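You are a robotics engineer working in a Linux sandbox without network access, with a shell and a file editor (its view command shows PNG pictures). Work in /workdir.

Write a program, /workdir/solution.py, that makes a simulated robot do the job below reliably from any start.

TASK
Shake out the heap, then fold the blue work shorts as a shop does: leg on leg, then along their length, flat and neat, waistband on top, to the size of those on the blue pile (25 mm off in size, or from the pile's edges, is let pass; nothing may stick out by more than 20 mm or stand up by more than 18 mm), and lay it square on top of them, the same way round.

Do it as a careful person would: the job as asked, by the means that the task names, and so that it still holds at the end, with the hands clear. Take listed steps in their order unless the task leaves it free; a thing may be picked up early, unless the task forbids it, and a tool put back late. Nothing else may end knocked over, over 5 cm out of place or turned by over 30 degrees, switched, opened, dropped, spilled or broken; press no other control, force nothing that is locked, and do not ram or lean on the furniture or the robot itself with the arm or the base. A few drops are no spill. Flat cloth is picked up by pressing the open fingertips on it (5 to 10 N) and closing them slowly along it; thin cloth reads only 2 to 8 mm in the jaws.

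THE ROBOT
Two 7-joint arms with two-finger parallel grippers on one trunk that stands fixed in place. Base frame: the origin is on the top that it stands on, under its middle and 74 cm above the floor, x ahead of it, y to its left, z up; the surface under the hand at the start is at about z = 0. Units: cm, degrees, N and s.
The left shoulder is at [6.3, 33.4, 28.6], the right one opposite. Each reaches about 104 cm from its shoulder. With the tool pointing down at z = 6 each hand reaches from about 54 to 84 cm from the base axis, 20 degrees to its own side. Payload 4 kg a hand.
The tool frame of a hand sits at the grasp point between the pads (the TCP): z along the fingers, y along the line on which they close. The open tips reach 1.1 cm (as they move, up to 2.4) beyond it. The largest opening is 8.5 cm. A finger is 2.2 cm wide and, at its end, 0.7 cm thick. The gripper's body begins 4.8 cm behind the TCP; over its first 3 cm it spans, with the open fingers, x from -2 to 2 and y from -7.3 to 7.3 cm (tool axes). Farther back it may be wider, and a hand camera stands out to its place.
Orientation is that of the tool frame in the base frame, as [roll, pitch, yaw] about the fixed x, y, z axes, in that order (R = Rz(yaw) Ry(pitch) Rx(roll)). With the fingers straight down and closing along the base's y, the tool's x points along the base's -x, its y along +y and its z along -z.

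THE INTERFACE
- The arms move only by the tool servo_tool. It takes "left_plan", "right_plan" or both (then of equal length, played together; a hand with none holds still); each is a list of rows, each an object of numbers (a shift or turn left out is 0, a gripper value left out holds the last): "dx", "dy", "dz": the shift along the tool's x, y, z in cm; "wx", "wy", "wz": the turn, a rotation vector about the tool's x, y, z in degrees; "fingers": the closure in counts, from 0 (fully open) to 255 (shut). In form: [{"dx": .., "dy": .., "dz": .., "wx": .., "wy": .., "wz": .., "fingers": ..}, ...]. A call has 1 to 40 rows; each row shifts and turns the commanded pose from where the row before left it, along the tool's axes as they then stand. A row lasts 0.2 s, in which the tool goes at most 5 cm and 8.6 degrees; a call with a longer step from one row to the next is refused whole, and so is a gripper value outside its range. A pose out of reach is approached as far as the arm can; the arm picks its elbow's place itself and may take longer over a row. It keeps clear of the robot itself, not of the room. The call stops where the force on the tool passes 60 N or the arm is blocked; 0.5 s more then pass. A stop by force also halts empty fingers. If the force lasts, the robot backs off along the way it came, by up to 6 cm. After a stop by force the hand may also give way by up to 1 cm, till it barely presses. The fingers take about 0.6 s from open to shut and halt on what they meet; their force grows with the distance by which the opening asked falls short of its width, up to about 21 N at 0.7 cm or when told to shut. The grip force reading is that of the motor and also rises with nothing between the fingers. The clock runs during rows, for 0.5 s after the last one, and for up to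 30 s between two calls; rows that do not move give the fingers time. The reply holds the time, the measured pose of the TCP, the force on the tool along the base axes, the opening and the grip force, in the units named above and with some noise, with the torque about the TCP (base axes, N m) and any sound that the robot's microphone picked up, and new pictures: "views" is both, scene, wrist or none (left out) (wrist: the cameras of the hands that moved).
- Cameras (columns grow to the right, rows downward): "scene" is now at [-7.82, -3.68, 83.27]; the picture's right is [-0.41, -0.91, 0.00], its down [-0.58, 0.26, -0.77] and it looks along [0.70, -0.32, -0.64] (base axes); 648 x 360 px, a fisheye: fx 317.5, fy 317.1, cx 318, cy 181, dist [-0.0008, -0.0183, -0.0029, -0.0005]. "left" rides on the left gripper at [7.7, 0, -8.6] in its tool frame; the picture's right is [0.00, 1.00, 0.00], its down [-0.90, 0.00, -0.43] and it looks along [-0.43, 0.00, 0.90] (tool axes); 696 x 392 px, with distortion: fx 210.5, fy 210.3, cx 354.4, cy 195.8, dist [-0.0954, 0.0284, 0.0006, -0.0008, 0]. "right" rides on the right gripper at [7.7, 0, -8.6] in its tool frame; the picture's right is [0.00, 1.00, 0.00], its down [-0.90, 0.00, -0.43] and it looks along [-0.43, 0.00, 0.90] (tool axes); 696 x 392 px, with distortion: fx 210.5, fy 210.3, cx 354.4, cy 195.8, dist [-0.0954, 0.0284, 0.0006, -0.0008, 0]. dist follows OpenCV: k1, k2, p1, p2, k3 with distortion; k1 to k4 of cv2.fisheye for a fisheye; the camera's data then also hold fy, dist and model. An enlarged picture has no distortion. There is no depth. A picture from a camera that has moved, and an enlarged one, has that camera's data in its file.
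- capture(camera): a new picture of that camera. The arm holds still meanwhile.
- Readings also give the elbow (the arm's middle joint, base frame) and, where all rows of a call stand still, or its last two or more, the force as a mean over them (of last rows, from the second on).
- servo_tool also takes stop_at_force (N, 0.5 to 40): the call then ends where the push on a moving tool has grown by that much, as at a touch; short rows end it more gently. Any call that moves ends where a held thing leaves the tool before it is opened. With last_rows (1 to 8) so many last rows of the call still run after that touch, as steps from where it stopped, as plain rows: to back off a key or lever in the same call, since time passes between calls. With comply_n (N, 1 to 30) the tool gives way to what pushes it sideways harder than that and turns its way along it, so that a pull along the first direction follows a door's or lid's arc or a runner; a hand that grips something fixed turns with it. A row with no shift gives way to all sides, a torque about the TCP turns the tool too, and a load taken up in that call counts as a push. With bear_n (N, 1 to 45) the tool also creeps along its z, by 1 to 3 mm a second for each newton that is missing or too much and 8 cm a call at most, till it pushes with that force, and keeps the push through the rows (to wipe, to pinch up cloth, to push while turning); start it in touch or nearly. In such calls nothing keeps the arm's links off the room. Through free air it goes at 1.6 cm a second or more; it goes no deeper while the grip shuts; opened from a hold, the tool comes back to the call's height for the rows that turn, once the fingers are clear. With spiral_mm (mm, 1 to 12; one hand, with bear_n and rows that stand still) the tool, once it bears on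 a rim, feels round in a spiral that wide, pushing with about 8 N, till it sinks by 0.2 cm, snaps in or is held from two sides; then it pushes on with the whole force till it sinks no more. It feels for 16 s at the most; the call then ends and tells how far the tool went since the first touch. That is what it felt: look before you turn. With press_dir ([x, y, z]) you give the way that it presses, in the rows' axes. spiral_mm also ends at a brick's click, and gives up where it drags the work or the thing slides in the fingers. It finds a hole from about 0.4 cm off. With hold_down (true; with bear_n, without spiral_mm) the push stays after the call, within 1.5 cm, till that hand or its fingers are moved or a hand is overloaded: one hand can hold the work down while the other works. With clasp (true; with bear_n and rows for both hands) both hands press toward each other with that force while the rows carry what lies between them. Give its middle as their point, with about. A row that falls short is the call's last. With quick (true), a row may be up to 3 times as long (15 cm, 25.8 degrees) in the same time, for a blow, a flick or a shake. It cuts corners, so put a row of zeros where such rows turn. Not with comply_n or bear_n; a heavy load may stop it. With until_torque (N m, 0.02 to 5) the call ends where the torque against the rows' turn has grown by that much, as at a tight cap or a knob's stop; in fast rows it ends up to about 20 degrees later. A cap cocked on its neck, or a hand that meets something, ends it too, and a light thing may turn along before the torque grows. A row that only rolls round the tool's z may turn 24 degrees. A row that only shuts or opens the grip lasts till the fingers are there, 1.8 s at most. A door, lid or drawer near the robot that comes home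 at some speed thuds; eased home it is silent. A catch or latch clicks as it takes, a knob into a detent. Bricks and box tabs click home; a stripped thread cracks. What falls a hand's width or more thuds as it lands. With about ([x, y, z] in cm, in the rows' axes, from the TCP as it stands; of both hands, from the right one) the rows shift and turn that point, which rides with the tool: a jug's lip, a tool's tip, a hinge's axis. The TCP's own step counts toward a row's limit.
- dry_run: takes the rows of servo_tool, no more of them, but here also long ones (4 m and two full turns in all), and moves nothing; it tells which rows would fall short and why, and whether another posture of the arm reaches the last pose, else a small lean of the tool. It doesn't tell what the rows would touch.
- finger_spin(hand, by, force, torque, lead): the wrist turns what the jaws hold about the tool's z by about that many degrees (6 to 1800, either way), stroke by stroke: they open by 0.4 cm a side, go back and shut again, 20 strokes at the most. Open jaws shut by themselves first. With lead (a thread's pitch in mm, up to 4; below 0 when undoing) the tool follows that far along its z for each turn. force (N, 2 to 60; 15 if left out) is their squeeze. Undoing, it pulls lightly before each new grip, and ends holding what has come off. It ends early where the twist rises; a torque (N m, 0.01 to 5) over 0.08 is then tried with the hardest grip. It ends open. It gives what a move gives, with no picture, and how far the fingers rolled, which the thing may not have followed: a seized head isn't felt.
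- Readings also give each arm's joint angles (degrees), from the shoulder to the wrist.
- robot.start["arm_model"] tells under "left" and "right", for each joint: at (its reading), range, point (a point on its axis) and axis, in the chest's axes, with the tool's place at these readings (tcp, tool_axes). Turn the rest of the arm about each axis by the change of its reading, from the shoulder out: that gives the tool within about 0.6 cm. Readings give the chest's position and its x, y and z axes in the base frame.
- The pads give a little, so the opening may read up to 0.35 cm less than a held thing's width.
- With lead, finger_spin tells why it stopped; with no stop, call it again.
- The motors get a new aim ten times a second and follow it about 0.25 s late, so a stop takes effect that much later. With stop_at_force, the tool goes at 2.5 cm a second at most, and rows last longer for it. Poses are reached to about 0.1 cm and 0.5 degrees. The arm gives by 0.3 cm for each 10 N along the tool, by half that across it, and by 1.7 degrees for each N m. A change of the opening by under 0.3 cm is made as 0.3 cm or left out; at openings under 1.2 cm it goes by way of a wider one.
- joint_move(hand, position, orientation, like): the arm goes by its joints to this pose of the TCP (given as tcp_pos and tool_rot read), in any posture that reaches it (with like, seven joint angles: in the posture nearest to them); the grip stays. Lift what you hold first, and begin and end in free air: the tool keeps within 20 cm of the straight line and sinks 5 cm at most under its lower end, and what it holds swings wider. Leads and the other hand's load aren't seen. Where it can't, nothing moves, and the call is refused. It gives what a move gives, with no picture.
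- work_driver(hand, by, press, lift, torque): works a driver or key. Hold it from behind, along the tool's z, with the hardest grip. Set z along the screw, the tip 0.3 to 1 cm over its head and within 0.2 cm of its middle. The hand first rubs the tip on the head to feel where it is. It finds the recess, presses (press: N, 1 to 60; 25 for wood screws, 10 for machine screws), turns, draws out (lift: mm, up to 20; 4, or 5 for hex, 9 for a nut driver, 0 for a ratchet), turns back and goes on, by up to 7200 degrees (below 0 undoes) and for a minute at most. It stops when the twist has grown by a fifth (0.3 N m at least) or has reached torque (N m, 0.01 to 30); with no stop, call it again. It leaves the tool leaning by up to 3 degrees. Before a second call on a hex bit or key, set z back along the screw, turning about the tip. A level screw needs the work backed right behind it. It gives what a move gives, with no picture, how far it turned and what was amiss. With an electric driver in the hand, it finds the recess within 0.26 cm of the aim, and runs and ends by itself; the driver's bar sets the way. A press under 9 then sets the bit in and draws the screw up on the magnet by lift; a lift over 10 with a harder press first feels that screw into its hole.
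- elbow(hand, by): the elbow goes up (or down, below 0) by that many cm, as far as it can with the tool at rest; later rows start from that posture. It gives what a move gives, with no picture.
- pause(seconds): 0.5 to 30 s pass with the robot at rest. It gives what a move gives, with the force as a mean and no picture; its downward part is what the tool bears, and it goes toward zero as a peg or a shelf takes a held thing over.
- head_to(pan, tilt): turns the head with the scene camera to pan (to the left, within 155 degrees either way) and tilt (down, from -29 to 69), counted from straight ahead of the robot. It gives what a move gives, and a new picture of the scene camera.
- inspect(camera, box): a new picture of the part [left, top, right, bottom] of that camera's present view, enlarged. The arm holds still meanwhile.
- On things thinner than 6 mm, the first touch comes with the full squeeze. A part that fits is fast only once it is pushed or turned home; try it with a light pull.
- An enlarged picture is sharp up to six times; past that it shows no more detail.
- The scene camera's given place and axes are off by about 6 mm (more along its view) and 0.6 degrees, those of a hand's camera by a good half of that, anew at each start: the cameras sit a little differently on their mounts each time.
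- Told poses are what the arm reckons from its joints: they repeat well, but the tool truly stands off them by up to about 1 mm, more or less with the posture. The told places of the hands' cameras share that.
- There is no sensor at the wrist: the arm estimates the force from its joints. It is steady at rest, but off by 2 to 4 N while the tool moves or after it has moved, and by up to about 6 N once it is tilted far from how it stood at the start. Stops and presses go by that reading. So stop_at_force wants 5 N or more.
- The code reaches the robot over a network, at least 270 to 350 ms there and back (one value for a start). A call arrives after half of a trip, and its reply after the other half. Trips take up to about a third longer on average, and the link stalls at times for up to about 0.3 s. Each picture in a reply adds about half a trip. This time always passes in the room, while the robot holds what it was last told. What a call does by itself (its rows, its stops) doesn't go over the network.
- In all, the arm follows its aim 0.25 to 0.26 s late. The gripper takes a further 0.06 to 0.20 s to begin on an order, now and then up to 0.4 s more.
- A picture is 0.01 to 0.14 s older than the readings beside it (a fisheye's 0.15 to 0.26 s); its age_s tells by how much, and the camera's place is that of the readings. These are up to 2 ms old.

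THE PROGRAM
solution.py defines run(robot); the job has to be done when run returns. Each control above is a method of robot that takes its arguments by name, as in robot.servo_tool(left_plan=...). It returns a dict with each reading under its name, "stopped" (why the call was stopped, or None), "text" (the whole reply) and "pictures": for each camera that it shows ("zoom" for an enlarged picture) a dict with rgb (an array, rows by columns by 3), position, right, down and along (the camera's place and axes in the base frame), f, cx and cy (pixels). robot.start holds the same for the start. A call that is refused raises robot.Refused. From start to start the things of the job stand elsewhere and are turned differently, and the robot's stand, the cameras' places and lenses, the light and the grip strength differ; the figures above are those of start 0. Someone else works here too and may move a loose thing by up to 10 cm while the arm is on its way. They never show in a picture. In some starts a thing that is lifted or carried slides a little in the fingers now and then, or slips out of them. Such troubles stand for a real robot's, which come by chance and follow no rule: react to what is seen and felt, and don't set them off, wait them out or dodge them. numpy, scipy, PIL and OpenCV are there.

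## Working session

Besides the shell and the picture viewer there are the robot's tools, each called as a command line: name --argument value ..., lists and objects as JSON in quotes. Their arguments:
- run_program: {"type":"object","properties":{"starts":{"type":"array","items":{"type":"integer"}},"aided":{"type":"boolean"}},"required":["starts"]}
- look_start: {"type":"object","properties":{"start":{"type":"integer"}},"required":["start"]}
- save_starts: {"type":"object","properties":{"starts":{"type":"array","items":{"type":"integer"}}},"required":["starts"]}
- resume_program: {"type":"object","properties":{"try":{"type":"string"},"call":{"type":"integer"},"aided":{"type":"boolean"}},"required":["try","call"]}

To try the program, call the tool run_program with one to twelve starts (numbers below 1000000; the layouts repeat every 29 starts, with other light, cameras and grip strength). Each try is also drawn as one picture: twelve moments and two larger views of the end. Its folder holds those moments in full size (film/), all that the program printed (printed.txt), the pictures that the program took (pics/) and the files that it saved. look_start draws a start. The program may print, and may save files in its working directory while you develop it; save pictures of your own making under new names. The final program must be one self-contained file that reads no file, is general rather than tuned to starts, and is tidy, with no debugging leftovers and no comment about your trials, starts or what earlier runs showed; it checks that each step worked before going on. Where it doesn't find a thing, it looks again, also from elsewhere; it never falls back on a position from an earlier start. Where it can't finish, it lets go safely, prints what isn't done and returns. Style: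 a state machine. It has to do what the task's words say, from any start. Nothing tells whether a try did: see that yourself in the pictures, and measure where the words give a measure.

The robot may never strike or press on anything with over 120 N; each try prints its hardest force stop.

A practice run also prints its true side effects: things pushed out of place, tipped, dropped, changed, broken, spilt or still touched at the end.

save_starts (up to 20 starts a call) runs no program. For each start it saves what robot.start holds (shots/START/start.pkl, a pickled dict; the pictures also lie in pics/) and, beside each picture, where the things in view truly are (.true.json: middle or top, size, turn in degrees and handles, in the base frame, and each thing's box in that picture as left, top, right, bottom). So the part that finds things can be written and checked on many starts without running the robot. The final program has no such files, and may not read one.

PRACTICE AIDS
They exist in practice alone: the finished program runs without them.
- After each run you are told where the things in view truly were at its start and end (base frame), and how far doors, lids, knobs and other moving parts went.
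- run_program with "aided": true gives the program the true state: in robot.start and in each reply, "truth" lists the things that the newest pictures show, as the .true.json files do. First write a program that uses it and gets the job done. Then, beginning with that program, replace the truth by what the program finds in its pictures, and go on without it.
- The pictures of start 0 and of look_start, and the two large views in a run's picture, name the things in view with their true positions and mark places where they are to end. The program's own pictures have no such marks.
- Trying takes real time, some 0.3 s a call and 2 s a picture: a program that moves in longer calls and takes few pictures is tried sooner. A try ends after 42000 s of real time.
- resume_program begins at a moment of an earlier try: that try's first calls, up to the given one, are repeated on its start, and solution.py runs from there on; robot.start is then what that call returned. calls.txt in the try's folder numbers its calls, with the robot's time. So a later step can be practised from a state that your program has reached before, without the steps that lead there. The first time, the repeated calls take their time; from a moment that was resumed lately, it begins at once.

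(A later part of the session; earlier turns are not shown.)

```bash
cd /workdir && cat src/c_eye.py src/d_plan.py
```

```text
# ---------------------------------------------------------------- seeing

class View:
    """One picture seen from above: where it shows cloth, and what it can't show."""

    def __init__(self, picture, tone, limbs, z):
        self.picture = picture
        blue, seen = plan_blueness(picture, z)
        post = (GRID[..., 0] < 12) & (abs(GRID[..., 1]) < 40)
        self.hidden = ~seen | post | shadow(picture, limbs, z)
        self.blue = opened((blue > tone - 0.075) & (blue < tone + 0.1) & ~self.hidden, 0.5)
        self.cloth = grown(opened(self.blue & (blue > tone - 0.04), 0.5), 1.0) & self.blue


class Eye:
    """The head camera, and what it has found of the table and the pile."""

    def __init__(self, robot, arms):
        self.robot, self.arms = robot, arms
        self.error = np.zeros(6)
        self.pile = None

    def aim(self, pan, tilt):
        self.wide = self.arms.read(self.robot.head_to(pan=pan, tilt=tilt))["pictures"]["scene"]

    def enlarged(self, points):
        pixels, _ = project(self.wide, np.asarray(points, float))
        size = self.wide["rgb"].shape[1::-1]
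        box = np.r_[np.clip(pixels.min(0), 0, np.subtract(size, 20)), np.clip(pixels.max(0), 20, size)]
        reply = self.robot.inspect(camera="scene", box=[int(edge) for edge in box])
        seen_truth(reply)  #DEV
        return reply["pictures"]["zoom"]

    def calibrate(self):
        """Finds how the head camera sits, by looking at the shut jaws in known places."""
        sightings = []
        for x, y, z in ((34, 15, 12), (54, 24, 16)):
            poses = {}
            for hand in HANDS:
                tip = np.array([x, y * SIDE[hand], z], float)
                away = unit((tip - self.wide["position"])[:2])
                poses[hand] = np.r_[tip, bearing(away), -25 * away]
            self.arms.move(poses, poses, poses, fingers=255)
            for hand in HANDS:
                close = self.enlarged(poses[hand][:3] + 7 * np.r_[np.eye(3), -np.eye(3)])
                sightings.append(find_pads(close, self.arms.tcp(hand), self.arms.axes(hand)))
        sightings = [pair for pair in sightings if pair is not None]
        if sightings:
            self.error = camera_error(self.wide, sightings)
        log('calib', len(sightings), self.error.round(2))  #DEV

    def survey(self):
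        """Finds the table and the colour of the cloth."""
        self.backdrop = corrected(self.wide, self.error)
        wood, self.tone = tones(self.backdrop)
        hidden = View(self.backdrop, self.tone, self.arms.limbs(), 0).hidden
        self.table = filled(find_table(self.backdrop, wood, hidden))
        self.on_wood = depth(self.table)
        self.in_sight = depth(self.table & ~hidden)

    def picture(self):
        reply = self.robot.capture(camera="scene")
        seen_truth(reply)  #DEV
        return corrected(reply["pictures"]["scene"], self.error)

    def view(self, z=0.5):
        """A new view of the whole table."""
        return View(self.picture(), self.tone, self.arms.limbs(), z)

    def around(self, points, margin, z=0.5):
        """A new, enlarged view of some places."""
        points = np.reshape(points, (-1, 1, 2)) + margin * np.r_[np.eye(2), -np.eye(2)]
        picture = self.enlarged(lifted(points.reshape(-1, 2), 0))
        return View(corrected(picture, self.error), self.tone, self.arms.limbs(), z)

    def from_hand(self, point, z):
        """A view of some cloth from above, by the camera of the nearer hand."""
        arms = self.arms
        hand = min(HANDS, key=lambda hand: dist(point, shoulder(hand)[:2]))
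        out = bearing(point - shoulder(hand)[:2])
        pose = aloft(hand, point - 4 * heading(out), 27, out)
        arms.move(*arms.swing(arms.lift(20, [hand]), {hand: pose}), {hand: pose}, fingers=0)
        picture = self.robot.capture(camera=hand)["pictures"][hand]
        tone = float(np.median(plan_blueness(picture, z)[0][dist(GRID, point) < 5]))
        view = View(picture, tone, arms.fingers(hand), z)
        arms.withdraw([hand])
        return view

    def on_table(self, mask, least):
        return [part for part in blobs(mask, least) if area(part & self.table) > 0.3 * area(part)]

    def fit_pile(self, view, near=None):
        """Takes the pile's place from a view, if some piece of cloth there has its outline."""
        parts = self.on_table(view.cloth, 250)
        if near is not None:
            parts = [part for part in parts if dist(GRID[part].mean(0), near) < 16]
        misfit, centre, angle = find_pile(view.picture, parts, view.hidden)
        log('pile', round(misfit, 3), np.round(centre, 1), round(angle, 1))  #DEV
        if misfit > 0.16:
            return False
        shape = placed(FOLDED, centre, angle)
        self.pile = centre, angle
        self.pile_hidden = area(filled(shape) & view.hidden) / area(filled(shape))
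        self.pile_mask = grown(filled(shape) | filled(cast(self.wide, lifted(shape, PILE_TOP), 0)), 1.5)
        self.off_pile = -depth(self.pile_mask)
        self.room = np.minimum(self.in_sight, self.off_pile)
        return True

    def look_at_pile(self):
        """Looks closely where the pile now is; the hands must be free."""
        centre = self.pile[0]
        if not self.fit_pile(self.around([centre], 30, PILE_TOP), centre) or self.pile_hidden > 0.08:
            view = self.from_hand(self.pile[0], PILE_TOP)
            self.fit_pile(view, centre)
            show('pile', view, None, poly=placed(FOLDED, *self.pile), z=PILE_TOP)  #DEV

    def free(self, points):
        """Whether points all lie on the table, in sight and off the pile."""
        return bool(np.all(value_at(self.in_sight, points) > -1) and np.all(value_at(self.off_pile, points) > 0.6))

    def shorts(self, view):
        """The shorts in a view: the largest piece of cloth beside the pile."""
        parts = self.on_table(opened(view.cloth & ~self.pile_mask, 0.75), 25)
        if not parts:
            raise Setback("the shorts aren't in sight")
        return binary_fill_holes(grown(parts[0], 1.0) & view.cloth & ~self.pile_mask)

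    def hanging_length(self, hand):
        """How far the cloth hangs down from a hand, seen on an upright plane through it."""
        picture, (x, y, top) = self.picture(), self.arms.poses[hand][:3]
        across = heading(bearing((x, y) - picture["position"][:2]) + 90)
        heights, offsets = np.arange(8, top - 22, 0.5), np.arange(-12, 12.1, 0.5)
        plane = np.array([lifted((x, y) + offsets[:, None] * across, z) for z in heights])
        now, before = (sample(p, blueness(p), plane)[0] for p in (picture, self.backdrop))
        behind = cast(picture, plane, 0)
        wood = (value_at(self.on_wood, behind) > 1) & (behind[..., 0] < CORNER[0])
        cloth = ((abs(now - self.tone) < 0.06) & (wood | (before < now - 0.05))
                 & (value_at(self.off_pile, behind) > 0))
        rows = np.flatnonzero(cv2.erode(cloth.astype("u1"), np.ones((3, 3))).any(1))
        return float(top - heights[rows[0]]) if len(rows) else 28.0


# ---------------------------------------------------------------- reading outlines

def profile(points, along):
    """For each step along the second axis, the least first coordinate of the points there."""
    steps = np.round((points[:, 1] - along[0]) / (along[1] - along[0])).astype(int)
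    inside = (steps >= 0) & (steps < len(along))
    least = np.full(len(along), np.inf)
    np.minimum.at(least, steps[inside], points[inside, 0])
    return least


def tail_grip(mask, way, keen):
    """A small pinch at the corner of the cloth that points a given way.

    A right-angled corner counts as lying keen cm farther out than it does.
    """
    kernel = disc(4).astype("f4")
    cover = cv2.filter2D(mask.astype("f4"), -1, kernel / kernel.sum())
    points = GRID[mask]
    apex = points[(points @ way - 4 * keen * np.maximum(cover[mask], 0.2)).argmax()]
    inward = unit(points[dist(points, apex) < 6].mean(0) - apex)
    return Grip(apex + 2.4 * inward, bearing(inward), 6.0)


def waist_corners(mask, angle):
    """The corners by hand of a waistband from which the cloth runs on along an angle, or None."""
    for _ in range(2):
        points = local(GRID[mask], (0, 0), angle)
        rim = points[points[:, 0] < points[:, 0].min() + 12]
        ends = {hand: placed(rim[(SIDE[hand] * rim[:, 1] - rim[:, 0]).argmax()], (0, 0), angle)
                for hand in HANDS}
        angle = bearing(ends["left"] - ends["right"]) - 90
    width = dist(ends["left"], ends["right"])
    log('waist width %.1f angle %.0f' % (width, angle))  #DEV
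    if not WAIST - 7 < width < WAIST + 2.5:
        return None
    along = np.arange(1, width - 1, 0.5)
    edge = np.minimum(profile(local(GRID[mask], ends["right"], angle), along), 20)
    bow = np.polyval(np.polyfit(along, edge, 2), along)
    log('  edge', np.percentile(edge, [0, 10, 50, 90, 100]).round(1), 'rough', np.percentile(abs(edge - bow), 90).round(2))  #DEV
    return ends if abs(bow).max() < 5 and np.percentile(abs(edge - bow), 90) < 0.9 else None


def leg_gap(mask, view, origin, angle):
    """Rows (distance from the waist, right edge, left edge) of the gap between the legs."""
    us, vs = np.arange(20, 52, RES), np.arange(-16, 16.1, RES)
    lattice = placed(np.stack(np.meshgrid(us, vs, indexing="ij"), -1), origin, angle)
    bare = value_at((~view.cloth).astype("f4"), lattice) > 0.5
    rows, middle = [], None
    for u, line in zip(us, bare):
        free = vs[line & (abs(vs - (middle or 0)) < (5 if middle is None else 1.5))]
        if len(free) < 2:
            rows, middle = [], None
            continue
        middle = np.median(free)
        right, left = vs[~line & (vs < middle)].max(initial=-16), vs[~line & (vs > middle)].min(initial=16)
        if len(rows) > 40 and max(rows[-3][1] - right, left - rows[-3][2]) > 1.5:
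            break
        rows.append((u, right, left))
        middle = (right + left) / 2
    return np.reshape(rows, (-1, 3))


# ---------------------------------------------------------------- where to work

SPOTS = np.stack(np.meshgrid(np.arange(14, 86.0, 1.5), np.arange(-63, 66.0, 1.5)), -1).reshape(-1, 2)


@functools.lru_cache(maxsize=None)
def lean_table(z):
    """The lean that the tips need at a height, by distance from the shoulder and way of leaning."""
    amounts = np.arange(-60, 81.0, 4)
    tips = shoulder("left") * [1, 1, 0] + lifted(np.arange(0.5, 130)[:, None] * [1, 0], z)
    leans = heading(np.arange(0, 91, 5)).T[:, None] * amounts[:, None]
    return np.minimum((30 * strain("left", tips[:, None, None], leans) + abs(amounts)).min(-1), 150)


def effort(hand, points, z=1, yaw=None):
    """The cost of having a hand at points; given a yaw, it may lean only along that."""
    d = points - shoulder(hand)[:2]
    off = 0 if yaw is None else abs(wrap(yaw - np.degrees(np.arctan2(d[:, 1], d[:, 0])), 180))
    span = np.hypot(*d.T)
    lean = lean_table(z)[np.minimum(span, 129).astype(int), np.round(off / 5).astype(int)]
    ease = (lean / 16) ** 2 if yaw is not None else (lean / (26 + 0.4 * z)) ** 4
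    return ease + 0.5 * short_of(span, 27) + 0.2 * short_of(points[:, 0], 22) + 2 * short_of(points[:, 0], 17) + short_of(64, abs(points[:, 1]))


def efforts(places, z=1, yaw=None):
    """The cost of having both hands at places by hand, with the arms clear of each other."""
    clear = []
    for hand in HANDS:
        root = shoulder(OTHER[hand])[:2]
        arm, tip = places[OTHER[hand]] - root, places[hand] - root
        clear.append(SIDE[hand] * (arm[:, 0] * tip[:, 1] - arm[:, 1] * tip[:, 0]) / (np.hypot(*arm.T) + 1e-9))
    return sum(effort(hand, places[hand], z, yaw) for hand in HANDS) + 1.5 * short_of(np.maximum(*clear), 18)


def abreast(at, u, span):
    return {hand: at(u, SIDE[hand] * span / 2) for hand in HANDS}


def endwise(at, v, waist_hand):
    """The hands' places on the shorts' middle line, one at the waist and one at the hems."""
    return {waist_hand: at(2.2, v), OTHER[waist_hand]: at(LENGTH - 3.2, v)}


class Spot:
    """A frame on the table in which the shorts are to lie."""

    def __init__(self, origin, angle, cost=0.0):
        self.origin, self.angle, self.cost = origin, float(angle), cost
        self.way = heading(angle)

    def at(self, u, v):
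        return placed((u, v), self.origin, self.angle)


def best_spots(cost, angles):
    """For each angle the spot with the least cost(at, angle); at(u, v) is that point of each choice."""
    spots = []
    for angle in angles:
        costs = cost(lambda u, v: SPOTS + placed((u, v), (0, 0), angle), angle)
        spots.append(Spot(SPOTS[costs.argmin()], angle, costs.min()))
    return spots


def turning(a, b):
    turn = abs(wrap(a - b))
    return 0.01 * turn + 0.05 * short_of(60, turn) + 0.5 * short_of(110, turn)


class Plan:
    """Where each step is done: on bare wood, in sight and in easy reach."""

    def __init__(self, eye):
        self.eye = eye
        self.tail = {hand: min(best_spots(functools.partial(self.tail_cost, hand),
                                          SIDE[hand] * np.arange(0, 131, 10)), key=lambda spot: spot.cost)
                     for hand in HANDS}
        angles = np.arange(-110, 111, 5)
        pairs = best_spots(functools.partial(self.pair_cost, (22, 26, 30)), angles)
        choices = []
        for hand in HANDS:
            halves = best_spots(functools.partial(self.halved_cost, hand), angles)
            for wide in best_spots(functools.partial(self.open_cost, hand), angles):
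                def total(spot):
                    return spot.cost + turning(spot.angle, wide.angle)
                pair, halved = min(pairs, key=total), min(halves, key=total)
                choices.append((wide.cost + total(pair) + total(halved), hand, pair, wide, halved))
        _, self.waist_hand, self.pair, self.open, self.halved = min(choices, key=lambda choice: choice[0])
        log('plan', self.waist_hand, *[(s.origin.round().tolist(), s.angle, round(float(s.cost), 1)) for s in (*self.tail.values(), self.pair, self.open, self.halved)])  #DEV

    def tight(self, points, margin):
        return short_of(value_at(self.eye.room, points), margin)

    def overhang(self, points, margin):
        return short_of(value_at(self.eye.on_wood, points), margin)

    def near_pile(self, points, margin):
        return short_of(value_at(self.eye.off_pile, points), margin)

    def tail_cost(self, holder, at, angle):
        """The shorts hang over the origin and are trailed along the first axis."""
        eye = np.asarray(self.eye.wide["position"])[:2]
        start, tail, end = at(0, 0), at(14, 0), at(TRAIL_PATH[-1][0], 0)
        behind = sum(self.near_pile(eye + k * (start - eye), 5) for k in (1.2, 1.4, 1.6))
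        return (self.tight(at(4, 0), 8) + 2 * self.tight(tail, 9) + self.tight(tail, 12) + self.tight(at(24, 0), 8)
                + 0.3 * behind + self.overhang(at(30, 0), 10) + 0.1 * self.overhang(end, 0)
                + 0.2 * self.near_pile(at(34, 0), 6)
                + effort(holder, start, 79) + efforts({holder: end, OTHER[holder]: tail}, 30)
                + effort(OTHER[holder], tail, 1, angle) + short_of(tail[:, 0], 30) + short_of(start[:, 0], 28)
                + 0.02 * abs(angle - 70 * SIDE[holder]))

    def pair_cost(self, lags, at, angle):
        """The hands end abreast of the origin; what hangs from them lands behind it by one of the lags."""
        lands = sum(2 * self.tight(at(-lag, v), 5) + 0.5 * self.tight(at(7 - lag, 1.1 * v), 1)
                    + self.tight(at(-lag - 3, v / 3), 4) for lag in lags for v in (-19, 19)) / len(lags)
        return (lands + sum(0.3 * self.overhang(at(0, v), -4) for v in (-26, 26)) + self.overhang(at(0, 0), 5)
                + efforts(abreast(at, 0, 55), 10) + efforts(abreast(at, -PAIR_PATH[0][0], 55), 47)
                + efforts(abreast(at, -np.mean(lags), 33), 1, angle))

    def shift_pair(self, lag):
        """Finds the best spot for cloth that is known to land so far behind the hands."""
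        self.pair = min(best_spots(functools.partial(self.pair_cost, [lag]), np.arange(-70, 71, 10)),
                        key=lambda spot: spot.cost + turning(spot.angle, self.open.angle))
        log('pair', lag, self.pair.origin, self.pair.angle, self.pair.cost)  #DEV

    def open_cost(self, waist_hand, at, angle):
        """The origin is the middle of the waistband; the legs lie along the first axis."""
        lands = (sum(self.tight(at(1, v), 3) for v in (-19, -10, 0, 10, 19))
                 + sum(2 * self.tight(at(LENGTH - 1, v), 3) + self.tight(at(28, v / 2), 4) for v in (-7, 7))
                 + sum(0.3 * self.overhang(at(u, v), -3) + 0.15 * self.near_pile(at(u, v), -2)
                       for u in (25, 43) for v in (-27, -16, 16, 27)))
        return (lands + 0.5 * efforts(abreast(at, 2, 31), 1, angle) + efforts(abreast(at, 48, 31), 46)
                + efforts(endwise(at, 0, waist_hand), 1, angle))

    def halved_cost(self, waist_hand, at, angle):
        """The origin is the waist end of the middle fold; the side seams lie to the left."""
        lands = (sum(2 * self.tight(at(u, v), 2.5) for u, v in ((0, 0), (0, 19), (13, 0), (13, 22), (26, 0), (26, 26)))
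                 + sum(0.3 * self.tight(at(u, v), 1.5) + self.tight(at(u, v), -5)
                       for u in (36, LENGTH) for v in (2, 15, 28))
                 + 0.2 * self.near_pile(at(38, 34), 0))
        return (lands + 0.7 * efforts(endwise(at, 0, waist_hand), 1, angle)
                + efforts(endwise(at, 32, waist_hand), 30)
                + efforts({"left": at(26.5, 24), "right": at(26.5, 1)}, 1, angle + 90)
                + turning(angle, self.eye.pile[1] - 90))
```

```bash
cd /workdir && cat src/d_job.py src/z_dev.py src/variants.py
```

```text
# ---------------------------------------------------------------- the job

# Trailing the shorts from one hand: its way along, and the height of their lowest corner if it hung free.
TRAIL_PATH = [(0, 3), (14, -1), (30, -8), (45, -17), (55, -27)]

# Ways of laying hanging cloth: the hands' distance before the end, and their height.
PAIR_PATH = [(42, 34), (30, 29), (19, 24), (8, 16), (0, 10)]
OPEN_PATH = [(48, 46), (34, 40), (23, 30), (6, 7)]
HALVED_PATH = [(33, 28), (20, 22.5), (9, 13.5), (4.5, 5.5)]
FOLD_PATH = [(35, 27), (28, 22.5), (21, 17.5), (13, 12.5), (4, 5)]

# The shorts, leg on leg: first axis from the waist to the hems, second axis from
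# the middle fold to the side seams.
HALVED = np.array([(0, 0), (0, 18.5), (4, 18.5), (26, 26.3), (45.5, 29), (45.5, 3), (26, 0)])
CROSS_FOLD = 26.6       # from the waist
FOLDED_WIDTH = 30.4


class Job:
    """The states of the job. Each does one step, checks it and names the next."""

    def __init__(self, robot):
        self.arms = Arms(robot)
        self.eye = Eye(robot, self.arms)
        self.random = np.random.default_rng(0)
        self.tries = {}

    def count(self, step, most):
        """Counts a try at a step, and gives up on it after the most."""
        self.tries[step] = self.tries.get(step, 0) + 1
        if self.tries[step] > most:
            self.tries[step] = 0
            raise Setback("%s didn't work in %d tries" % (step, most))

    def look_round(self):
        arms, eye = self.arms, self.eye
        arms.home()
        eye.aim(0, 52)
        eye.calibrate()
        arms.withdraw(fingers=0)
        eye.survey()
        if not eye.fit_pile(eye.view(PILE_TOP)):
            raise Setback("the pile isn't in sight")
        eye.look_at_pile()
        self.plan = Plan(eye)
        return self.take_heap

    def take_heap(self):
        """Pinches the shorts, however they lie, near one of their ends."""
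        arms, eye = self.arms, self.eye
        view = eye.view(1.5)
        mask = eye.shorts(view)
        inner = depth(mask)
        places = GRID[(inner > min(2.2, 0.7 * inner.max())) & (eye.on_wood > 3)]
        if not len(places):
            raise Setback("the shorts lie at the table's edge")
        costs = {hand: effort(hand, places) - dist(places, GRID[mask].mean(0))
                 + 4 * heading(self.random.uniform(0, 360)) @ (places - places.mean(0)).T / 15 for hand in HANDS}
        hand = min(HANDS, key=lambda hand: costs[hand].min() + 0.02 * dist(places.mean(0), shoulder(hand)[:2]))
        place = places[costs[hand].argmin()]
        grips = {hand: Grip(place, bearing(place - shoulder(hand)[:2]), 8.0)}
        show('heap', view, mask, [], grips)  #DEV
        arms.pinch(grips, over=0.3)
        arms.check_hold([hand])
        self.holder, self.by_corner = hand, False
        return self.take_tail

    def take_tail(self):
        """Shakes the shorts out from one hand, trails them and pinches their lowest corner."""
        arms, eye, holder = self.arms, self.eye, self.holder
        picker, spot = OTHER[holder], self.plan.tail[holder]

        def above(u, z):
            return {holder: aloft(holder, spot.at(u, 0), z, bearing(spot.origin - shoulder(holder)[:2]))}

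        arms.move(arms.lift(22), {**arms.lift(40, [holder]), picker: arms.rest_pose(picker)}, above(0, 79), step=8)
        arms.shake([holder], 10)
        arms.check_hold([holder])
        length = (eye.hanging_length(holder) + (66 if self.by_corner else 59)) / 2
        note('hang L %.1f' % length); tell()  #DEV
        arms.move(*[above(u, length + z) for u, z in TRAIL_PATH], step=6)
        arms.check_hold([holder])
        view = eye.around([spot.at(6, 0), spot.at(24, 0)], 22)
        mask = eye.shorts(view)
        grips = choose_yaws({picker: tail_grip(mask, -spot.way, 2.5)})
        show('tail', view, mask, [], grips)  #DEV
        if value_at(eye.room, grips[picker].place) < 1.5:
            return self.take_tail
        arms.pinch(grips)
        if not arms.holds(picker):
            return self.take_tail
        self.holder = picker
        if self.by_corner:
            self.regrips, self.shifted = 0, False
            return self.lay_pair
        arms.move(arms.lift(12, [picker]))
        arms.let_go([holder])
        self.by_corner = True
        return self.take_tail

    def lay_pair(self):
        """Spreads the shorts by two far corners. These are both hems once the waistband lands last."""
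        arms, eye, spot = self.arms, self.eye, self.plan.pair
        hold = Hold(arms, np.clip(arms.span(), 28, 48), yaw=-90)
        hold.carry(abreast(spot.at, -PAIR_PATH[0][0], 52), 52)
        hold.stretch(58, VAR['slack'])
        arms.shake()
        hold.lay(spot.origin, spot.way, PAIR_PATH)
        view = eye.around([spot.at(-20, 14), spot.at(-20, -14)], 22)
        mask = eye.shorts(view)
        self.waist = waist_corners(mask, spot.angle)
        if self.waist is not None and eye.free(list(self.waist.values())):
            show('pair', view, mask, list(self.waist.values()))  #DEV
            arms.let_go()
            return self.lay_open
        grip = tail_grip(mask, -spot.way, 5)
        hand = min(HANDS, key=lambda hand: dist(grip.place, arms.xy(hand)))
        show('apex', view, mask, [], {hand: grip})  #DEV
        u, v = local(GRID[mask], spot.origin, spot.angle).T
        rear = u < u.min() + 7
        in_reach = value_at(eye.room, grip.place) > 2
        if not self.shifted and not eye.free(GRID[mask][rear]) and u.min() < -15 and (np.ptp(v[rear]) > 20 or not in_reach):
            self.shifted = True
            self.plan.shift_pair(-u.min())
            return self.lay_pair
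        if self.regrips < 4 and in_reach:
            arms.let_go([hand])
            arms.pinch(choose_yaws({hand: grip}))
            if arms.holds(hand):
                self.holder = hand
                self.regrips, self.shifted = self.regrips + 1, False
                return self.lay_pair
            self.holder = OTHER[hand]
        arms.let_go([OTHER[self.holder]])
        return self.take_tail

    def lay_open(self):
        """Shakes the shorts out by the corners of the waistband and lays them open."""
        arms, eye, spot = self.arms, self.eye, self.plan.open
        self.count("laying the shorts open", 4)
        width = dist(*self.waist.values())
        angle = bearing(self.waist["left"] - self.waist["right"]) - 90
        grips = {}
        for hand, corner in self.waist.items():
            inward = -SIDE[hand] * heading(angle + 90)
            grips[hand] = Grip(corner + 1.9 * inward + 2.3 * heading(angle), angle + 90, 4.6)
        arms.pinch(choose_yaws(grips, abreast(spot.at, 2, 31)))
        arms.check_hold()
        hold = Hold(arms, arms.span() + np.clip(WAIST - width - 0.6, 0, 1.5))
        hold.carry(abreast(spot.at, OPEN_PATH[0][0] - 1, 31), 53)
        arms.shake(stroke=7)
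        side_look(self, 'whang')  #DEV
        hold.lay(spot.at(1, 0), -spot.way, OPEN_PATH + [(0, VAR['wend'])])
        hold.release(-VAR['wsweep'] * spot.way, 4.0)
        arms.withdraw()
        return self.check_open

    def check_open(self):
        eye, spot = self.eye, self.plan.open
        view = eye.around([spot.at(u, v) for u in (8, 38) for v in (-14, 14)], 16)
        mask = eye.shorts(view)
        self.waist = waist_corners(mask, spot.angle)
        show('open', view, mask, list((self.waist or {}).values()))  #DEV
        if self.waist is None:
            raise Setback("the waistband doesn't lie straight")
        middle = (self.waist["left"] + self.waist["right"]) / 2
        angle = bearing(self.waist["left"] - self.waist["right"]) - 90
        gap = leg_gap(mask, view, middle, angle)
        edge = np.median(profile(local(GRID[mask], middle, angle), np.arange(-3, 3.1, 0.5)))
        log('gap', edge, gap[::12].round(1).tolist(), gap[-1:].round(1).tolist())  #DEV
        if (dist(*self.waist.values()) < WAIST - 3 or len(gap) < 40 or gap[0, 0] > 34
                or not LENGTH - 5 < gap[-1, 0] - edge < LENGTH + 3 or np.ptp(gap[-12, 1:]) > 13):
            return self.lay_open
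        self.lying = Spot(placed((edge, 0), middle, angle), angle)
        self.gap = gap - [edge, 0, 0]
        return self.lay_halved

    def lay_halved(self):
        """Hangs the shorts by their middle line, so that leg meets leg, and lays them flat."""
        arms, spot, lying, gap = self.arms, self.plan.halved, self.lying, self.gap
        waist_hand = self.plan.waist_hand
        hem_hand = OTHER[waist_hand]
        widths, middles = gap[:, 2] - gap[:, 1], gap[:, 1:].mean(1)
        hem = len(gap) - 13
        grips = {waist_hand: Grip(lying.at(2.0, 0), lying.angle, VAR['nopen']),
                 hem_hand: Grip(lying.at(gap[hem, 0], middles[hem]), lying.angle, min(widths[hem] + 3.4, 8.5))}
        choose_yaws(grips, endwise(spot.at, 0, waist_hand))
        if widths[hem] > 5:
            first = abs(widths[:hem] - 6.3).argmin()
            stroke = Grip(lying.at(gap[first, 0], middles[first]), grips[hem_hand].yaw, 8.5,
                          rest=max(2.5, 8.7 - widths[first]))
            arms.pinch({hem_hand: stroke}, force=6)
            arms.move({hem_hand: raised(arms.poses[hem_hand], 1.5)}, arms.lift(8, [hem_hand]),
                      fingers=closure(stroke.rest + 0.7))
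            grips[hem_hand].opening = 6.0
        arms.pinch(grips)
        arms.check_hold()
        hold = Hold(arms, arms.span() + np.clip(LENGTH - gap[-1, 0] - 0.4, 0, 2) + VAR['hstretch'])
        hold.carry(endwise(spot.at, HALVED_PATH[0][0] - 10, waist_hand), 38)
        arms.shake(stroke=7)
        side_look(self, 'hhang')  #DEV
        way = heading(spot.angle - 90)
        hold.shares[waist_hand] = VAR['htilt']
        hold.lay(spot.at(LENGTH / 2 - 0.5, 2), way, HALVED_PATH + [(0, VAR['hend'])])
        hold.release(VAR['hsweep'] * way, 3.5)
        arms.withdraw()
        return self.check_halved

    def check_halved(self):
        eye, spot = self.eye, self.plan.halved
        view = eye.around(placed(HALVED, spot.origin, spot.angle), 9)
        mask = eye.shorts(view)
        misfit, origin, angle = fit_outline(HALVED, mask, view.hidden | eye.pile_mask,
                                            [np.r_[spot.origin, spot.angle]])
        log('halved', round(misfit, 3), origin.round(1), round(angle, 1), 'area', area(mask))  #DEV
        show('halved', view, mask, [], None, placed(HALVED, origin, angle))  #DEV
        if misfit > VAR['hfit']:
            raise Setback("leg doesn't lie on leg")
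        points = local(GRID[mask], origin, angle)
        waist = np.median(profile(points, np.arange(3, 16, 0.5)))
        fold = np.median(profile(points[:, ::-1], np.arange(3, 26, 0.5)))
        self.lying = Spot(placed((waist, fold), origin, angle), angle)
        self.points = points - (waist, fold)
        eye.look_at_pile()
        return self.lay_on_pile

    def lay_on_pile(self):
        """Lifts the shorts by their cross fold and lays them on the pile, waistband on top."""
        arms, lying, points = self.arms, self.lying, self.points
        line = points[abs(points[:, 0] - CROSS_FOLD) < 1.2, 1]
        ends = {"left": np.percentile(line, 99.5), "right": np.percentile(line, 0.5)}
        hem = points[points[:, 1] + 0.3 * points[:, 0] > np.percentile(points[:, 1] + 0.3 * points[:, 0], 99.8)].mean(0)
        skew = np.clip((FOLDED_WIDTH - hem[1]) / (2 * max(hem[0] - CROSS_FOLD, 8)), -0.03, 0.07)
        marks = {hand: np.array([CROSS_FOLD + skew * (v - 13), v - 2.2 * SIDE[hand]]) for hand, v in ends.items()}
        log('fold', ends, hem, skew)  #DEV
        centre, angle = self.eye.pile
        goal = Spot(placed((-FOLDED_WIDTH / 2, 13.7), centre, angle), angle - 90)
        places = {hand: goal.at(u - VAR['fback'], v) for hand, (u, v) in marks.items()}
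        grips = {hand: Grip(lying.at(*mark), lying.angle + 90 - np.degrees(skew), VAR['fopen'])
                 for hand, mark in marks.items()}
        arms.pinch(choose_yaws(grips, places), over=0.4, force=9)
        arms.check_hold()
        hold = Hold(arms, arms.span() + np.clip(26.6 - ends["left"] + ends["right"], 0.3, 1.5))
        way = heading(bearing(places["left"] - places["right"]) - 90)
        hold.carry({hand: place - FOLD_PATH[0][0] * way for hand, place in places.items()}, 37)
        arms.shake(stroke=6)
        side_look(self, 'fhang')  #DEV
        hold.lay((places["left"] + places["right"]) / 2, way, FOLD_PATH + [(0, VAR['fend'])], PILE_TOP)
        hold.release(VAR['fsweep'] * way, 3.5)
        self.goal = goal
        arms.withdraw(); final_look(self, 'placed')  #DEV
        return self.pat_flat

    def pat_flat(self):
        """Presses the folds and the waistband flat with the fingertips."""
        arms, goal = self.arms, self.goal
        rounds = [{"left": (CROSS_FOLD - 1.5, 23), "right": (CROSS_FOLD - 1.5, 4)},
                  {"left": (CROSS_FOLD - 1.5, 14)},
                  {"left": (12, 25), "right": (13, 3.5)},
                  {"left": (2.5, 15)}, {"right": (2.5, 3)}]
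        for marks in rounds:
            grips = choose_yaws({hand: Grip(goal.at(*mark), goal.angle, 3.5) for hand, mark in marks.items()})
            low = {hand: level(hand, grip.place, PILE_TOP + 0.7, grip.yaw) for hand, grip in grips.items()}
            aside = {hand: aloft(hand, goal.at(marks[OTHER[hand]][0], marks[OTHER[hand]][1] + 22 * SIDE[hand]), 14, goal.angle)
                     for hand in HANDS if hand not in marks}
            start = arms.lift(10)
            above = {**aside, **{hand: raised(pose, 6) for hand, pose in low.items()}}
            arms.move(start, *arms.swing(start, above), low, low, low, above, step=7, fingers=closure(3.5))
        arms.withdraw()
        final_look(self, 'final')  #DEV
        return None

    def recover(self):
        """Goes on from a hand that still holds the shorts, or else from the heap."""
        arms = self.arms
        holders = [hand for hand in HANDS if arms.holds(hand)]
        if not holders:
            arms.let_go()
            arms.withdraw()
            return self.take_heap
        self.holder, self.by_corner = holders[0], False
        arms.let_go([OTHER[self.holder]])
        return self.take_tail


def run(robot):
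    job = Job(robot)
    begin(job)  #DEV
    state, setbacks = job.look_round, 0
    while state is not None:
        try:
            log('==', state.__name__)  #DEV
            state = state()
        except Setback as setback:
            log('SETBACK', setback); note('setback')  #DEV
            setbacks += 1
            state = job.recover
        if setbacks > 3 or job.arms.reply['time'] > VAR['limit'] and state in (job.take_tail, job.lay_pair, job.recover) or job.arms.reply['time'] > VAR['limit'] + 45 and state == job.lay_open: return  #DEV


# ---- development hooks
import os, time, traceback
_D = {'n': 0, 't0': time.time(), 'truth': None, 'f': None}
def log(*a):
    _D['f'] = _D['f'] or open('log.txt', 'w'); _D['f'].write(' '.join(map(str, a)) + '\n'); _D['f'].flush()
def seen_truth(reply):
    for t in reply.get('truth') or []:
        if t['name'] == 'blue work shorts': _D['truth'] = t
def note(tag):
    L = _D['job'].arms.reply; P = _D['job'].arms.poses
    log(tag, 't', L['time'], 'cpu', round(time.time() - _D['t0']), *[f"| {h[0]} {P[h].round(1).tolist()} F{np.round(L[h+'_ft_force']).astype(int).tolist()} w{L[h+'_width']} J{np.round(L[h+'_joint angles']).astype(int).tolist()}".replace(', ', ',') for h in HANDS])
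def tell():
    t = _D['truth']
    if t: log('   T', t['own_corners'], 'neck', t['neck'], 'top', t['top_z'], 'open', t['lies_open'], 'box', [c[:2] for c in t['corners']])
def show(tag, view, mask, pts=(), grips=None, poly=None, z=0.5):
    _D['n'] += 1; p = view.picture; S = 2
    G = cv2.resize(GRID.astype('f4'), None, fx=S, fy=S, interpolation=cv2.INTER_LINEAR)
    im, ok = sample(p, p['rgb'], lifted(G, z)); im = np.clip(im * (125 / np.median(im[ok])), 0, 255).astype('u1')
    c = lambda q: tuple(int(v) for v in cell(q) * S + 0.5)
    if mask is not None:
        cv2.drawContours(im, [k * S for k in cv2.findContours(mask.astype('u1'), 0, 1)[0]], -1, (0, 200, 0), 1)
    for q in pts: cv2.circle(im, c(q), 4, (255, 0, 255), 1)
    for g in (grips or {}).values():
        q, yaw = g.place, g.yaw
        for s in (1, -1):
            m = q + s * g.opening / 2 * heading(yaw + 90); cv2.line(im, c(m - 1.1 * heading(yaw)), c(m + 1.1 * heading(yaw)), (255, 255, 255), 2)
    if poly is not None: cv2.polylines(im, [np.array([c(q) for q in poly])], True, (255, 80, 80), 1)
    if _D['truth']:
        for i, q in enumerate(_D['truth']['own_corners']): cv2.circle(im, c(q[:2]), 2, (255, 0, 0) if i < 2 else (255, 255, 0), -1)
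    m = mask if mask is not None and mask.any() else filled(poly)
    mid = (GRID[m].min(0) + GRID[m].max(0)) / 2; x, y = c(mid); H = 280 if tag not in ('final', 'placed', 'pile') else 190
    im = cv2.copyMakeBorder(im, H, H, H, H, 0)[y:y + 2 * H, x:x + 2 * H]
    cv2.imwrite('v%02d_%s.jpg' % (_D['n'], tag), im[..., ::-1]); note('show ' + tag); tell()
def side_look(job, tag):
    a = job.arms; mid = (a.poses['left'][:3] + a.poses['right'][:3]) / 2 - [0, 0, 12]
    p = job.eye.enlarged(mid + 24 * np.r_[np.eye(3), -np.eye(3)]); _D['n'] += 1
    cv2.imwrite('v%02d_%s.jpg' % (_D['n'], tag), p['rgb'][..., ::-1]); note(tag); tell()
def final_look(job, tag):
    c, a = job.eye.pile; v = job.eye.around([c], 27, z=4.2)
    show(tag, v, None, poly=placed([(-15.85, -13.9), (15.85, -13.9), (15.85, 13.9), (-15.85, 13.9)], c, a), z=4.2)
    t = _D['truth']
    if t:
        log('FINAL', tag, 'own', local(np.array(t['own_corners'] + [t['neck']])[:, :2], c, a).round(1).tolist(), 'z', [q[2] for q in t['own_corners']], 'top', t['top_z'], 'quad', local(np.array(t['corners'])[:, :2], c, a).round(1).tolist())
VAR = {}
def begin(job):
    _D['job'] = job; st = int(os.getcwd().split('start')[-1]); job.random = np.random.default_rng(st)
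    VAR.update(VARIANTS.get(st, VARIANTS['*'])); log('VAR', VAR)
_run = run
def run(robot):
    try: _run(robot)
    except Exception: log(traceback.format_exc()); raise
BASE = dict(limit=200, slack=2.5, wend=1.5, wsweep=3.0, nopen=4.5, hstretch=0.7, htilt=1.0, hend=1.3, hsweep=4.5, hfit=0.25, fopen=6.0, fback=2.6, fend=1.8, fsweep=0.0)
VARIANTS = {'*': BASE}
for _i, _s in enumerate([1, 2, 4, 5, 13, 14, 16, 18, 23, 24, 0, 19]):
    VARIANTS[_s] = dict(BASE, wsweep=(3.0, 0.0)[_i % 2], htilt=(1.0, 0.7)[_i // 2 % 2], hstretch=(0.7, 1.4, 0.7)[_i % 3], fsweep=(0, 0, 2.5)[_i % 3])
```

```bash
cd /workdir && cat dev/eye2.py dev/mock.py dev/ed.py dev/brief.py
```

```text
class View:
    """One picture seen from above: where it shows cloth, and what it can't show."""

    def __init__(self, picture, tone, z, grippers, links=()):
        self.picture, self.z = picture, z
        self.light = np.log(picture["rgb"].astype("f4").mean(-1) + 10)
        blue, seen = plan_blueness(picture, z)
        post = (GRID[..., 0] < 12) & (abs(GRID[..., 1]) < 40)
        self.covered = ~seen | post | shadow(picture, grippers, z)
        self.hidden = self.covered | shadow(picture, links, z)
        bluish = (blue > tone - 0.075) & (blue < tone + 0.1) & ~self.covered
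        light, sure = self.light_at(GRID), bluish & ~self.hidden
        dark = light < (np.median(light[sure]) + 0.35 if sure.any() else 0)
        bluish = opened(sure | bluish & dark, 0.5)
        self.cloth = grown(opened(bluish & (blue > tone - 0.04), 0.5), 1.0) & bluish

    def light_at(self, points):
        return sample(self.picture, self.light, lifted(points, self.z))[0]

    def seam(self, line, normals, offsets):
        """How plainly a thin dark seam runs beside a line, for each of its points and each offset."""
        step, rim = offsets[1] - offsets[0], 14
        wider = offsets[0] + step * np.arange(-rim, len(offsets) + rim)
        strip = self.light_at(line[:, None] + wider[:, None] * normals[:, None])
        along, across = np.meshgrid(RES * np.arange(-10, 11), step * np.arange(-rim, rim + 1), indexing="ij")
        best = 0
        for slope in np.arange(-0.16, 0.17, 0.08):
            x = (across - slope * along) / 0.15
            kernel = (x * x - 1) * np.exp(-x * x / 2 - along ** 2 / 3.4)
            kernel -= kernel.mean(1, keepdims=True)
            best = np.maximum(best, cv2.filter2D(strip, -1, 2 * kernel / abs(kernel).sum()))
        return best[:, rim:-rim]


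def border(mask):
    """Evenly spaced points round a mask, and the inward normals there."""
    rings = cv2.findContours(mask.astype("u1"), cv2.RETR_EXTERNAL, cv2.CHAIN_APPROX_NONE)[0]
    columns, rows = max(rings, key=len)[::4, 0].T
    points = gaussian_filter1d(outline(GRID[rows, columns], RES), 6, axis=0, mode="wrap")
    along = np.roll(points, -1, 0) - np.roll(points, 1, 0)
    return points, along[:, ::-1] * [-1, 1] / (np.linalg.norm(along, axis=1, keepdims=True) + 1e-9)


def sharpness(mask, radius):
    """The share of a disc round each place that the mask covers."""
    kernel = disc(radius).astype("f4")
    return cv2.filter2D(mask.astype("f4"), -1, kernel / kernel.sum())


class Band:
    """The longest straight piece of waistband, known by its seam, along the border of some cloth.

    The cloth runs on from it roughly along the given angle.
    """

    def __init__(self, view, mask, ignored, angle):
        rim, normals = border(mask)
        plain = median_filter(view.seam(rim, normals, np.arange(3.2, 6.1, 0.08)).max(1), 9, mode="wrap")
        marked = (plain > 0.035) & (value_at(ignored.astype("f4"), rim) < 0.5)
        best = np.zeros(len(rim), bool)
        for way in heading(angle + np.arange(-40, 41, 5)).T:
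            facing = marked & (normals @ way > 0.88)
            for u in np.unique(np.round(rim[facing] @ way)):
                best = max(best, facing & (abs(rim @ way - u) < 2), key=np.sum)
        spacing = dist(rim, np.roll(rim, 1, 0))
        self.length, self.whole = float(spacing[best].sum()), False
        if self.length < 8:
            return
        self.corners, self.cover = {}, {}
        facing = np.degrees(np.arctan2(normals[:, 1], normals[:, 0]))
        turn, points = wrap(np.roll(facing, -10) - np.roll(facing, 10)), GRID[mask]
        way = unit(normals[best].mean(0))
        for hand in HANDS:
            out = SIDE[hand] * heading(bearing(way) + 90)
            near = (np.where(best, rim @ out, -np.inf).argmax() + np.arange(-24, 25)) % len(rim)
            sharpest = near[turn[near].argmax()]
            near = points[dist(points, rim[sharpest]) < 3]
            self.corners[hand] = near[(near @ (out - way)).argmax()]
            self.cover[hand] = float(turn[sharpest])
        self.gaps = [dist(rim[best], corner).min() for corner in self.corners.values()]
        self.middle = (self.corners["left"] + self.corners["right"]) / 2
        self.width = dist(*self.corners.values())
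        self.angle = bearing(self.corners["left"] - self.corners["right"]) - 90
        self.whole = self.length > 20 and WAIST - 2.5 < self.width < WAIST + 2.5


def seam_line(view, spot):
    """How far from a spot's origin the plainest seam across a halved waist runs, at its two ends."""
    vs, us = np.arange(3, 15.1, RES), np.arange(1.5, 12, 0.08)
    line = placed(np.c_[0 * vs, vs], spot.origin, spot.angle)
    plain = view.seam(line, np.tile(spot.way, (len(vs), 1)), us)
    plain = cv2.dilate(plain, np.ones((1, 5)))
    fits = [(np.median(plain[np.arange(len(vs)), np.linspace(a, b, len(vs)).round().astype(int)]), us[a], us[b])
            for a in range(0, len(us), 2) for b in range(max(a - 40, 0), min(a + 41, len(us)), 2)]
    return max(fits)


class Gap:
    """The gap between the legs of shorts that lie open at a spot."""

    def __init__(self, view, spot):
        us, vs = np.arange(20, 52, RES), np.arange(-16, 16.1, RES)
        lattice = np.stack(np.meshgrid(us, vs, indexing="ij"), -1)
        cloth = value_at(view.cloth.astype("f4"), placed(lattice, spot.origin, spot.angle)) > 0.5
        rows, middle = [], None
        for u, line in zip(us, cloth):
            bare = vs[~line & (abs(vs - (middle or 0)) < (5 if middle is None else 1.5))]
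            if len(bare) < 2:
                rows, middle = [], None
                continue
            middle = np.median(bare)
            right, left = vs[line & (vs < middle)].max(initial=-16), vs[line & (vs > middle)].min(initial=16)
            if len(rows) > 8 and max(rows[-3][1] - right, left - rows[-3][2]) > 1.5 and u > 36:
                break
            rows.append((u, right, left))
            middle = (right + left) / 2
        self.rows = np.reshape(rows, (-1, 3))
        self.ends = []
        if len(rows) > 16:
            points, middle = lattice[cloth], self.rows[-12, 1:].mean()
            for side in (-1, 1):
                leg = points[side * (points[:, 1] - middle) > 0]
                self.ends.append(leg[(leg[:, 0] - 1.2 * side * leg[:, 1] * (leg[:, 0] > 36) - 99 * (leg[:, 0] <= 36)).argmax()])
"""Kinematic stand-in: checks row limits, reach and code paths with drawn pictures."""
import sys,os,pickle,glob,inspect as I; sys.path.insert(0,'/workdir/dev'); import cam
st=int(sys.argv[1]); d=f'/tmp/mock_start{st}'; os.makedirs(d,exist_ok=True); os.chdir(d)
for f in glob.glob('*.jpg'): os.remove(f)
exec(open('/workdir/solution.py').read())
TB=pickle.load(open('/workdir/dev/tables.pkl','rb'))[st%29]; PL=pickle.load(open('/workdir/dev/piles.pkl','rb'))[st%29]
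wide=cam.load(sorted(glob.glob(f'/workdir/runs/0[01]*_start{st%29}/pics/005_scene.png'))[-1])
S={'poly':None,'n':0}
OPEN=[(0,18.7),(26,27),(45.5,29),(45.5,4.5),(26,0),(45.5,-4.5),(45.5,-29),(26,-27),(0,-18.7)]
def shape():
    fr=[f for f in I.stack() if f.function in ('take_heap','take_tail','lay_pair','check_open','check_halved','look_round','lay_on_pile','pat_flat','lay_open','lay_halved','recover','check_done')][0]; job=_D['job']; who=fr.function
    P=lambda s,sp: placed(s,sp.origin,sp.angle)
    if who=='take_tail': return P([(12,0),(20,6),(45,8),(45,-8),(20,-6)],job.plan.tail[job.holder])
    if who=='lay_pair':
        return P([(-26,18.5),(0,26),(0,-26),(-26,-18.5)] if job.regrips>0 else [(-28,13*(-1)**st),(0,26),(0,-26)],job.plan.pair)
    if who=='check_open': return P(OPEN,job.plan.open)
    if who=='check_halved': return P(HALVED,job.plan.halved)
    if who in ('lay_on_pile','pat_flat'): return placed(FOLDED,PL[:2],PL[2])
    return placed([(-48,-9),(-28,-9),(-26,10),(-48,8)],PL[:2],round(PL[2]/45)*45)
Eye.hanging_length=lambda s,h: 62.0 if _D['job'].by_corner else 45.0
class Refused(Exception): pass
class Robot:
    Refused=Refused
    def __init__(s):
        s.p={h:np.array([40.,30*SIDE[h],30]) for h in HANDS}; s.R={h:DOWN.copy() for h in HANDS}; s.w=dict.fromkeys(HANDS,8.5); s.t=0; s.start=s.rep(); s.taut=iter([56]*20)
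    def rep(s,**k):
        r={'time':round(s.t,1),'stopped':None,'text':'','pictures':{},**k}
        for h in HANDS:
            r[h+'_tcp_pos']=s.p[h].tolist(); r[h+'_tool_rot']=Rotation.from_matrix(s.R[h]).as_euler('xyz',degrees=True).tolist(); r[h+'_width']=s.w[h]; r[h+'_ft_force']=[0,0,0]; r[h+'_joint angles']=[-SIDE[h]*bearing(s.p[h]-shoulder(h)),0,0,0,0,0,0]
            w=s.p[h]-31*s.R[h][:,2]-shoulder(h); D=np.linalg.norm(w); e=np.arctan2(w[2],np.hypot(*w[:2]))+np.arccos(np.clip((42.1**2+D*D-31.4**2)/(2*42.1*D),-1,1))
            r[h+'_elbow']=shoulder(h)+42.1*np.r_[np.cos(e)*unit(w[:2]),np.sin(e)]
        return r
    def servo_tool(s,left_plan=None,right_plan=None,quick=False,stop_at_force=None,**k):
        P={h:p for h,p in (('left',left_plan),('right',right_plan)) if p}; n={len(p) for p in P.values()}; assert len(n)==1 and 1<=min(n)<=40,n
        lim=next(s.taut) if stop_at_force else 999; worst=0; gap=99; roll=0
        for i in range(min(n)):
            for h,p in P.items():
                r=p[i]; dd=np.array([r.get(x,0) for x in ('dx','dy','dz')]); w=np.array([r.get(x,0) for x in ('wx','wy','wz')]); m=3 if quick else 1
                assert np.linalg.norm(dd)<=5*m and np.linalg.norm(w)<=8.6*m,(i,h,dd,w)
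                s.p[h]=s.p[h]+s.R[h]@dd; s.R[h]=s.R[h]@Rotation.from_rotvec(w,degrees=True).as_matrix()
                if 'fingers' in r: assert 0<=r['fingers']<=255; s.w[h]=max(0.8,8.5*(1-r['fingers']/255))
                a=s.R[h][:,2]; worst=max(worst,float(strain(h,s.p[h]+TIP*a,np.degrees(np.arccos(np.clip(-a[2],-1,1)))*unit(a[:2]))))
                out=bearing(s.p[h]-31*a-shoulder(h)); x=s.R[h][:,0]; lean=np.degrees(np.arccos(np.clip(-a[2],-1,1)))*unit(a[:2]); yw=bearing((tool_axes([0,0,0,0,*lean])@DOWN).T@x)
                roll=max(roll,abs(wrap(yw-out)))
            s.t+=0.2
            A=Arms.__new__(Arms); A.reply=s.rep(); pts={h:[(x,r) for a,b,r in A.limbs([h]) for x in np.linspace(a,b,6)] for h in HANDS}
            gap=min(gap,min(dist(x,y)-r-q for x,r in pts['left'] for y,q in pts['right']))
            if dist(s.p['left'],s.p['right'])>lim: break
        if worst>1 or gap<2 or roll>135: log('  MOCK strain %.1f gap %.1f roll %.0f'%(worst,gap,roll),[f.function for f in I.stack()[2:5]],s.p['left'].round(),s.p['right'].round())
        s.t+=0.9; return s.rep()
    def joint_move(s,hand,position,orientation,like=None):
        s.p[hand]=np.array(position); s.R[hand]=Rotation.from_euler('xyz',orientation,degrees=True).as_matrix(); s.t+=6; return s.rep()
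    def draw(s,p):
        im=np.full(p['rgb'].shape,(120,100,80),'u1')
        def poly(P,z,c):
            uv,ok=project(p,lifted(outline(np.asarray(P,float),1),z)); cv2.fillPoly(im,[np.round(np.clip(uv,-2000,2000)*8).astype('i4')],c,shift=3)
        poly(TB,0,(200,150,90)); poly(placed(FOLDED,PL[:2],PL[2]),3.2,(80,85,100))
        poly(shape(),0.5,(80,85,100)); return dict(p,rgb=im)
    def head_to(s,pan,tilt): return s.rep(pictures={'scene':s.draw(wide)})
    def capture(s,camera):
        if camera=='scene': return s.rep(pictures={camera:s.draw(wide)})
        R=s.R[camera]; p=dict(rgb=np.zeros((392,696,3),'u1'),position=s.p[camera]+R@[7.7,0,-8.6],right=R@[0,1,0],down=R@[-.9,0,-.43],along=R@[-.43,0,.9],f=210,cx=348,cy=196)
        return s.rep(pictures={camera:s.draw(p)})
    def inspect(s,camera,box):
        assert box[2]>box[0] and box[3]>box[1]
        r=cam.ray(wide,[[(box[0]+box[2])/2,(box[1]+box[3])/2],[box[0],box[1]]]); a=r[0]; rt=unit(np.cross(wide['down'],a))
        p=dict(rgb=np.zeros((648,648,3),'u1'),position=np.array(wide['position']),along=a,right=rt,down=np.cross(a,rt),f=324*317/(max(box[2]-box[0],box[3]-box[1])/2),cx=324,cy=324)
        return {'pictures':{'zoom':s.draw(p)}}
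_D['truth']={'own_corners':[[0,0,0]]*4,'neck':[0,0,0],'top_z':0,'lies_open':0,'corners':[[0,0,0]]*4}
run(Robot()); print(st,open('log.txt').read() if len(sys.argv)>2 else ''.join(l for l in open('log.txt') if l.startswith(('plan','  MOCK','SETB','Trace'))))
J='/workdir/src/d_job.py'; B='/workdir/src/b_arms.py'; P='/workdir/src/d_plan.py'; Z='/workdir/src/z_dev.py'; C='/workdir/src/c_eye.py'; A='/workdir/src/a_geo.py'
def sub(f,a,b,n=1):
    s=open(f).read(); assert s.count(a)>=1,(f,a); open(f,'w').write(s.replace(a,b) if n==0 else s.replace(a,b,n))
def cut(f,a,b,new):
    s=open(f).read(); i=s.index(a); j=s.index(b,i); open(f,'w').write(s[:i]+new+s[j:])
"""Compact log: states, grips against the true corners."""
import sys,re,glob,json,numpy as np
N=['H0','H1','W0','W1']
for d in sorted(glob.glob(f'/workdir/runs/{sys.argv[1]}_start*'),key=lambda d:int(d.split('start')[-1])):
    if len(sys.argv)>2 and d.split('start')[-1] not in sys.argv[2:]: continue
    L=open(d+'/log.txt').read().split('\n'); out=[]
    for i,l in enumerate(L):
        if l.startswith(('hang L','show pair','show apex','whang','hhang','fhang','show open','show halved')):
            t=re.search(r' t ([\d.]+)',l).group(1); s=l.split(' t ')[0].replace('show ','').replace('hang L ','L')+'@'+t.split('.')[0]
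            if L[i+1].startswith('   T'):
                C=np.array(json.loads(L[i+1][5:].split(' neck')[0]))
                for h,p,w in re.findall(r'\| ([lr]) (\[[^]]*\]) F\S+ w([\d.]+)',l):
                    if float(w)<2: p=np.array(json.loads(p))[:3]; k=np.linalg.norm(C-p,axis=1); s+=f' {h}:{N[k.argmin()]}+{k.min():.0f}/{w}'
                if l.startswith('hang'): s+=' trueL%.0f'%(79-min(C[:2,2].min()-3,C[2:,2].min()))
                if l.startswith(('show open','show halved')): s+=' open'+re.search(r'open ([\d.]+)',L[i+1]).group(1)+' top'+re.search(r'top ([\d.]+)',L[i+1]).group(1)
            out.append(s)
        elif l.startswith('span'): out.append('s'+l.split()[1])
        elif l.startswith(('SETBACK','SHORT')): out.append(l[:75])
        elif l.startswith(('LAY','FINAL','pair ','Trace','GIVE','NOTE')): out.append(l.replace('.0,',',').replace('.0]',']').replace(', ',','))
    print('##',d.split('start')[-1],' | '.join(out))
```

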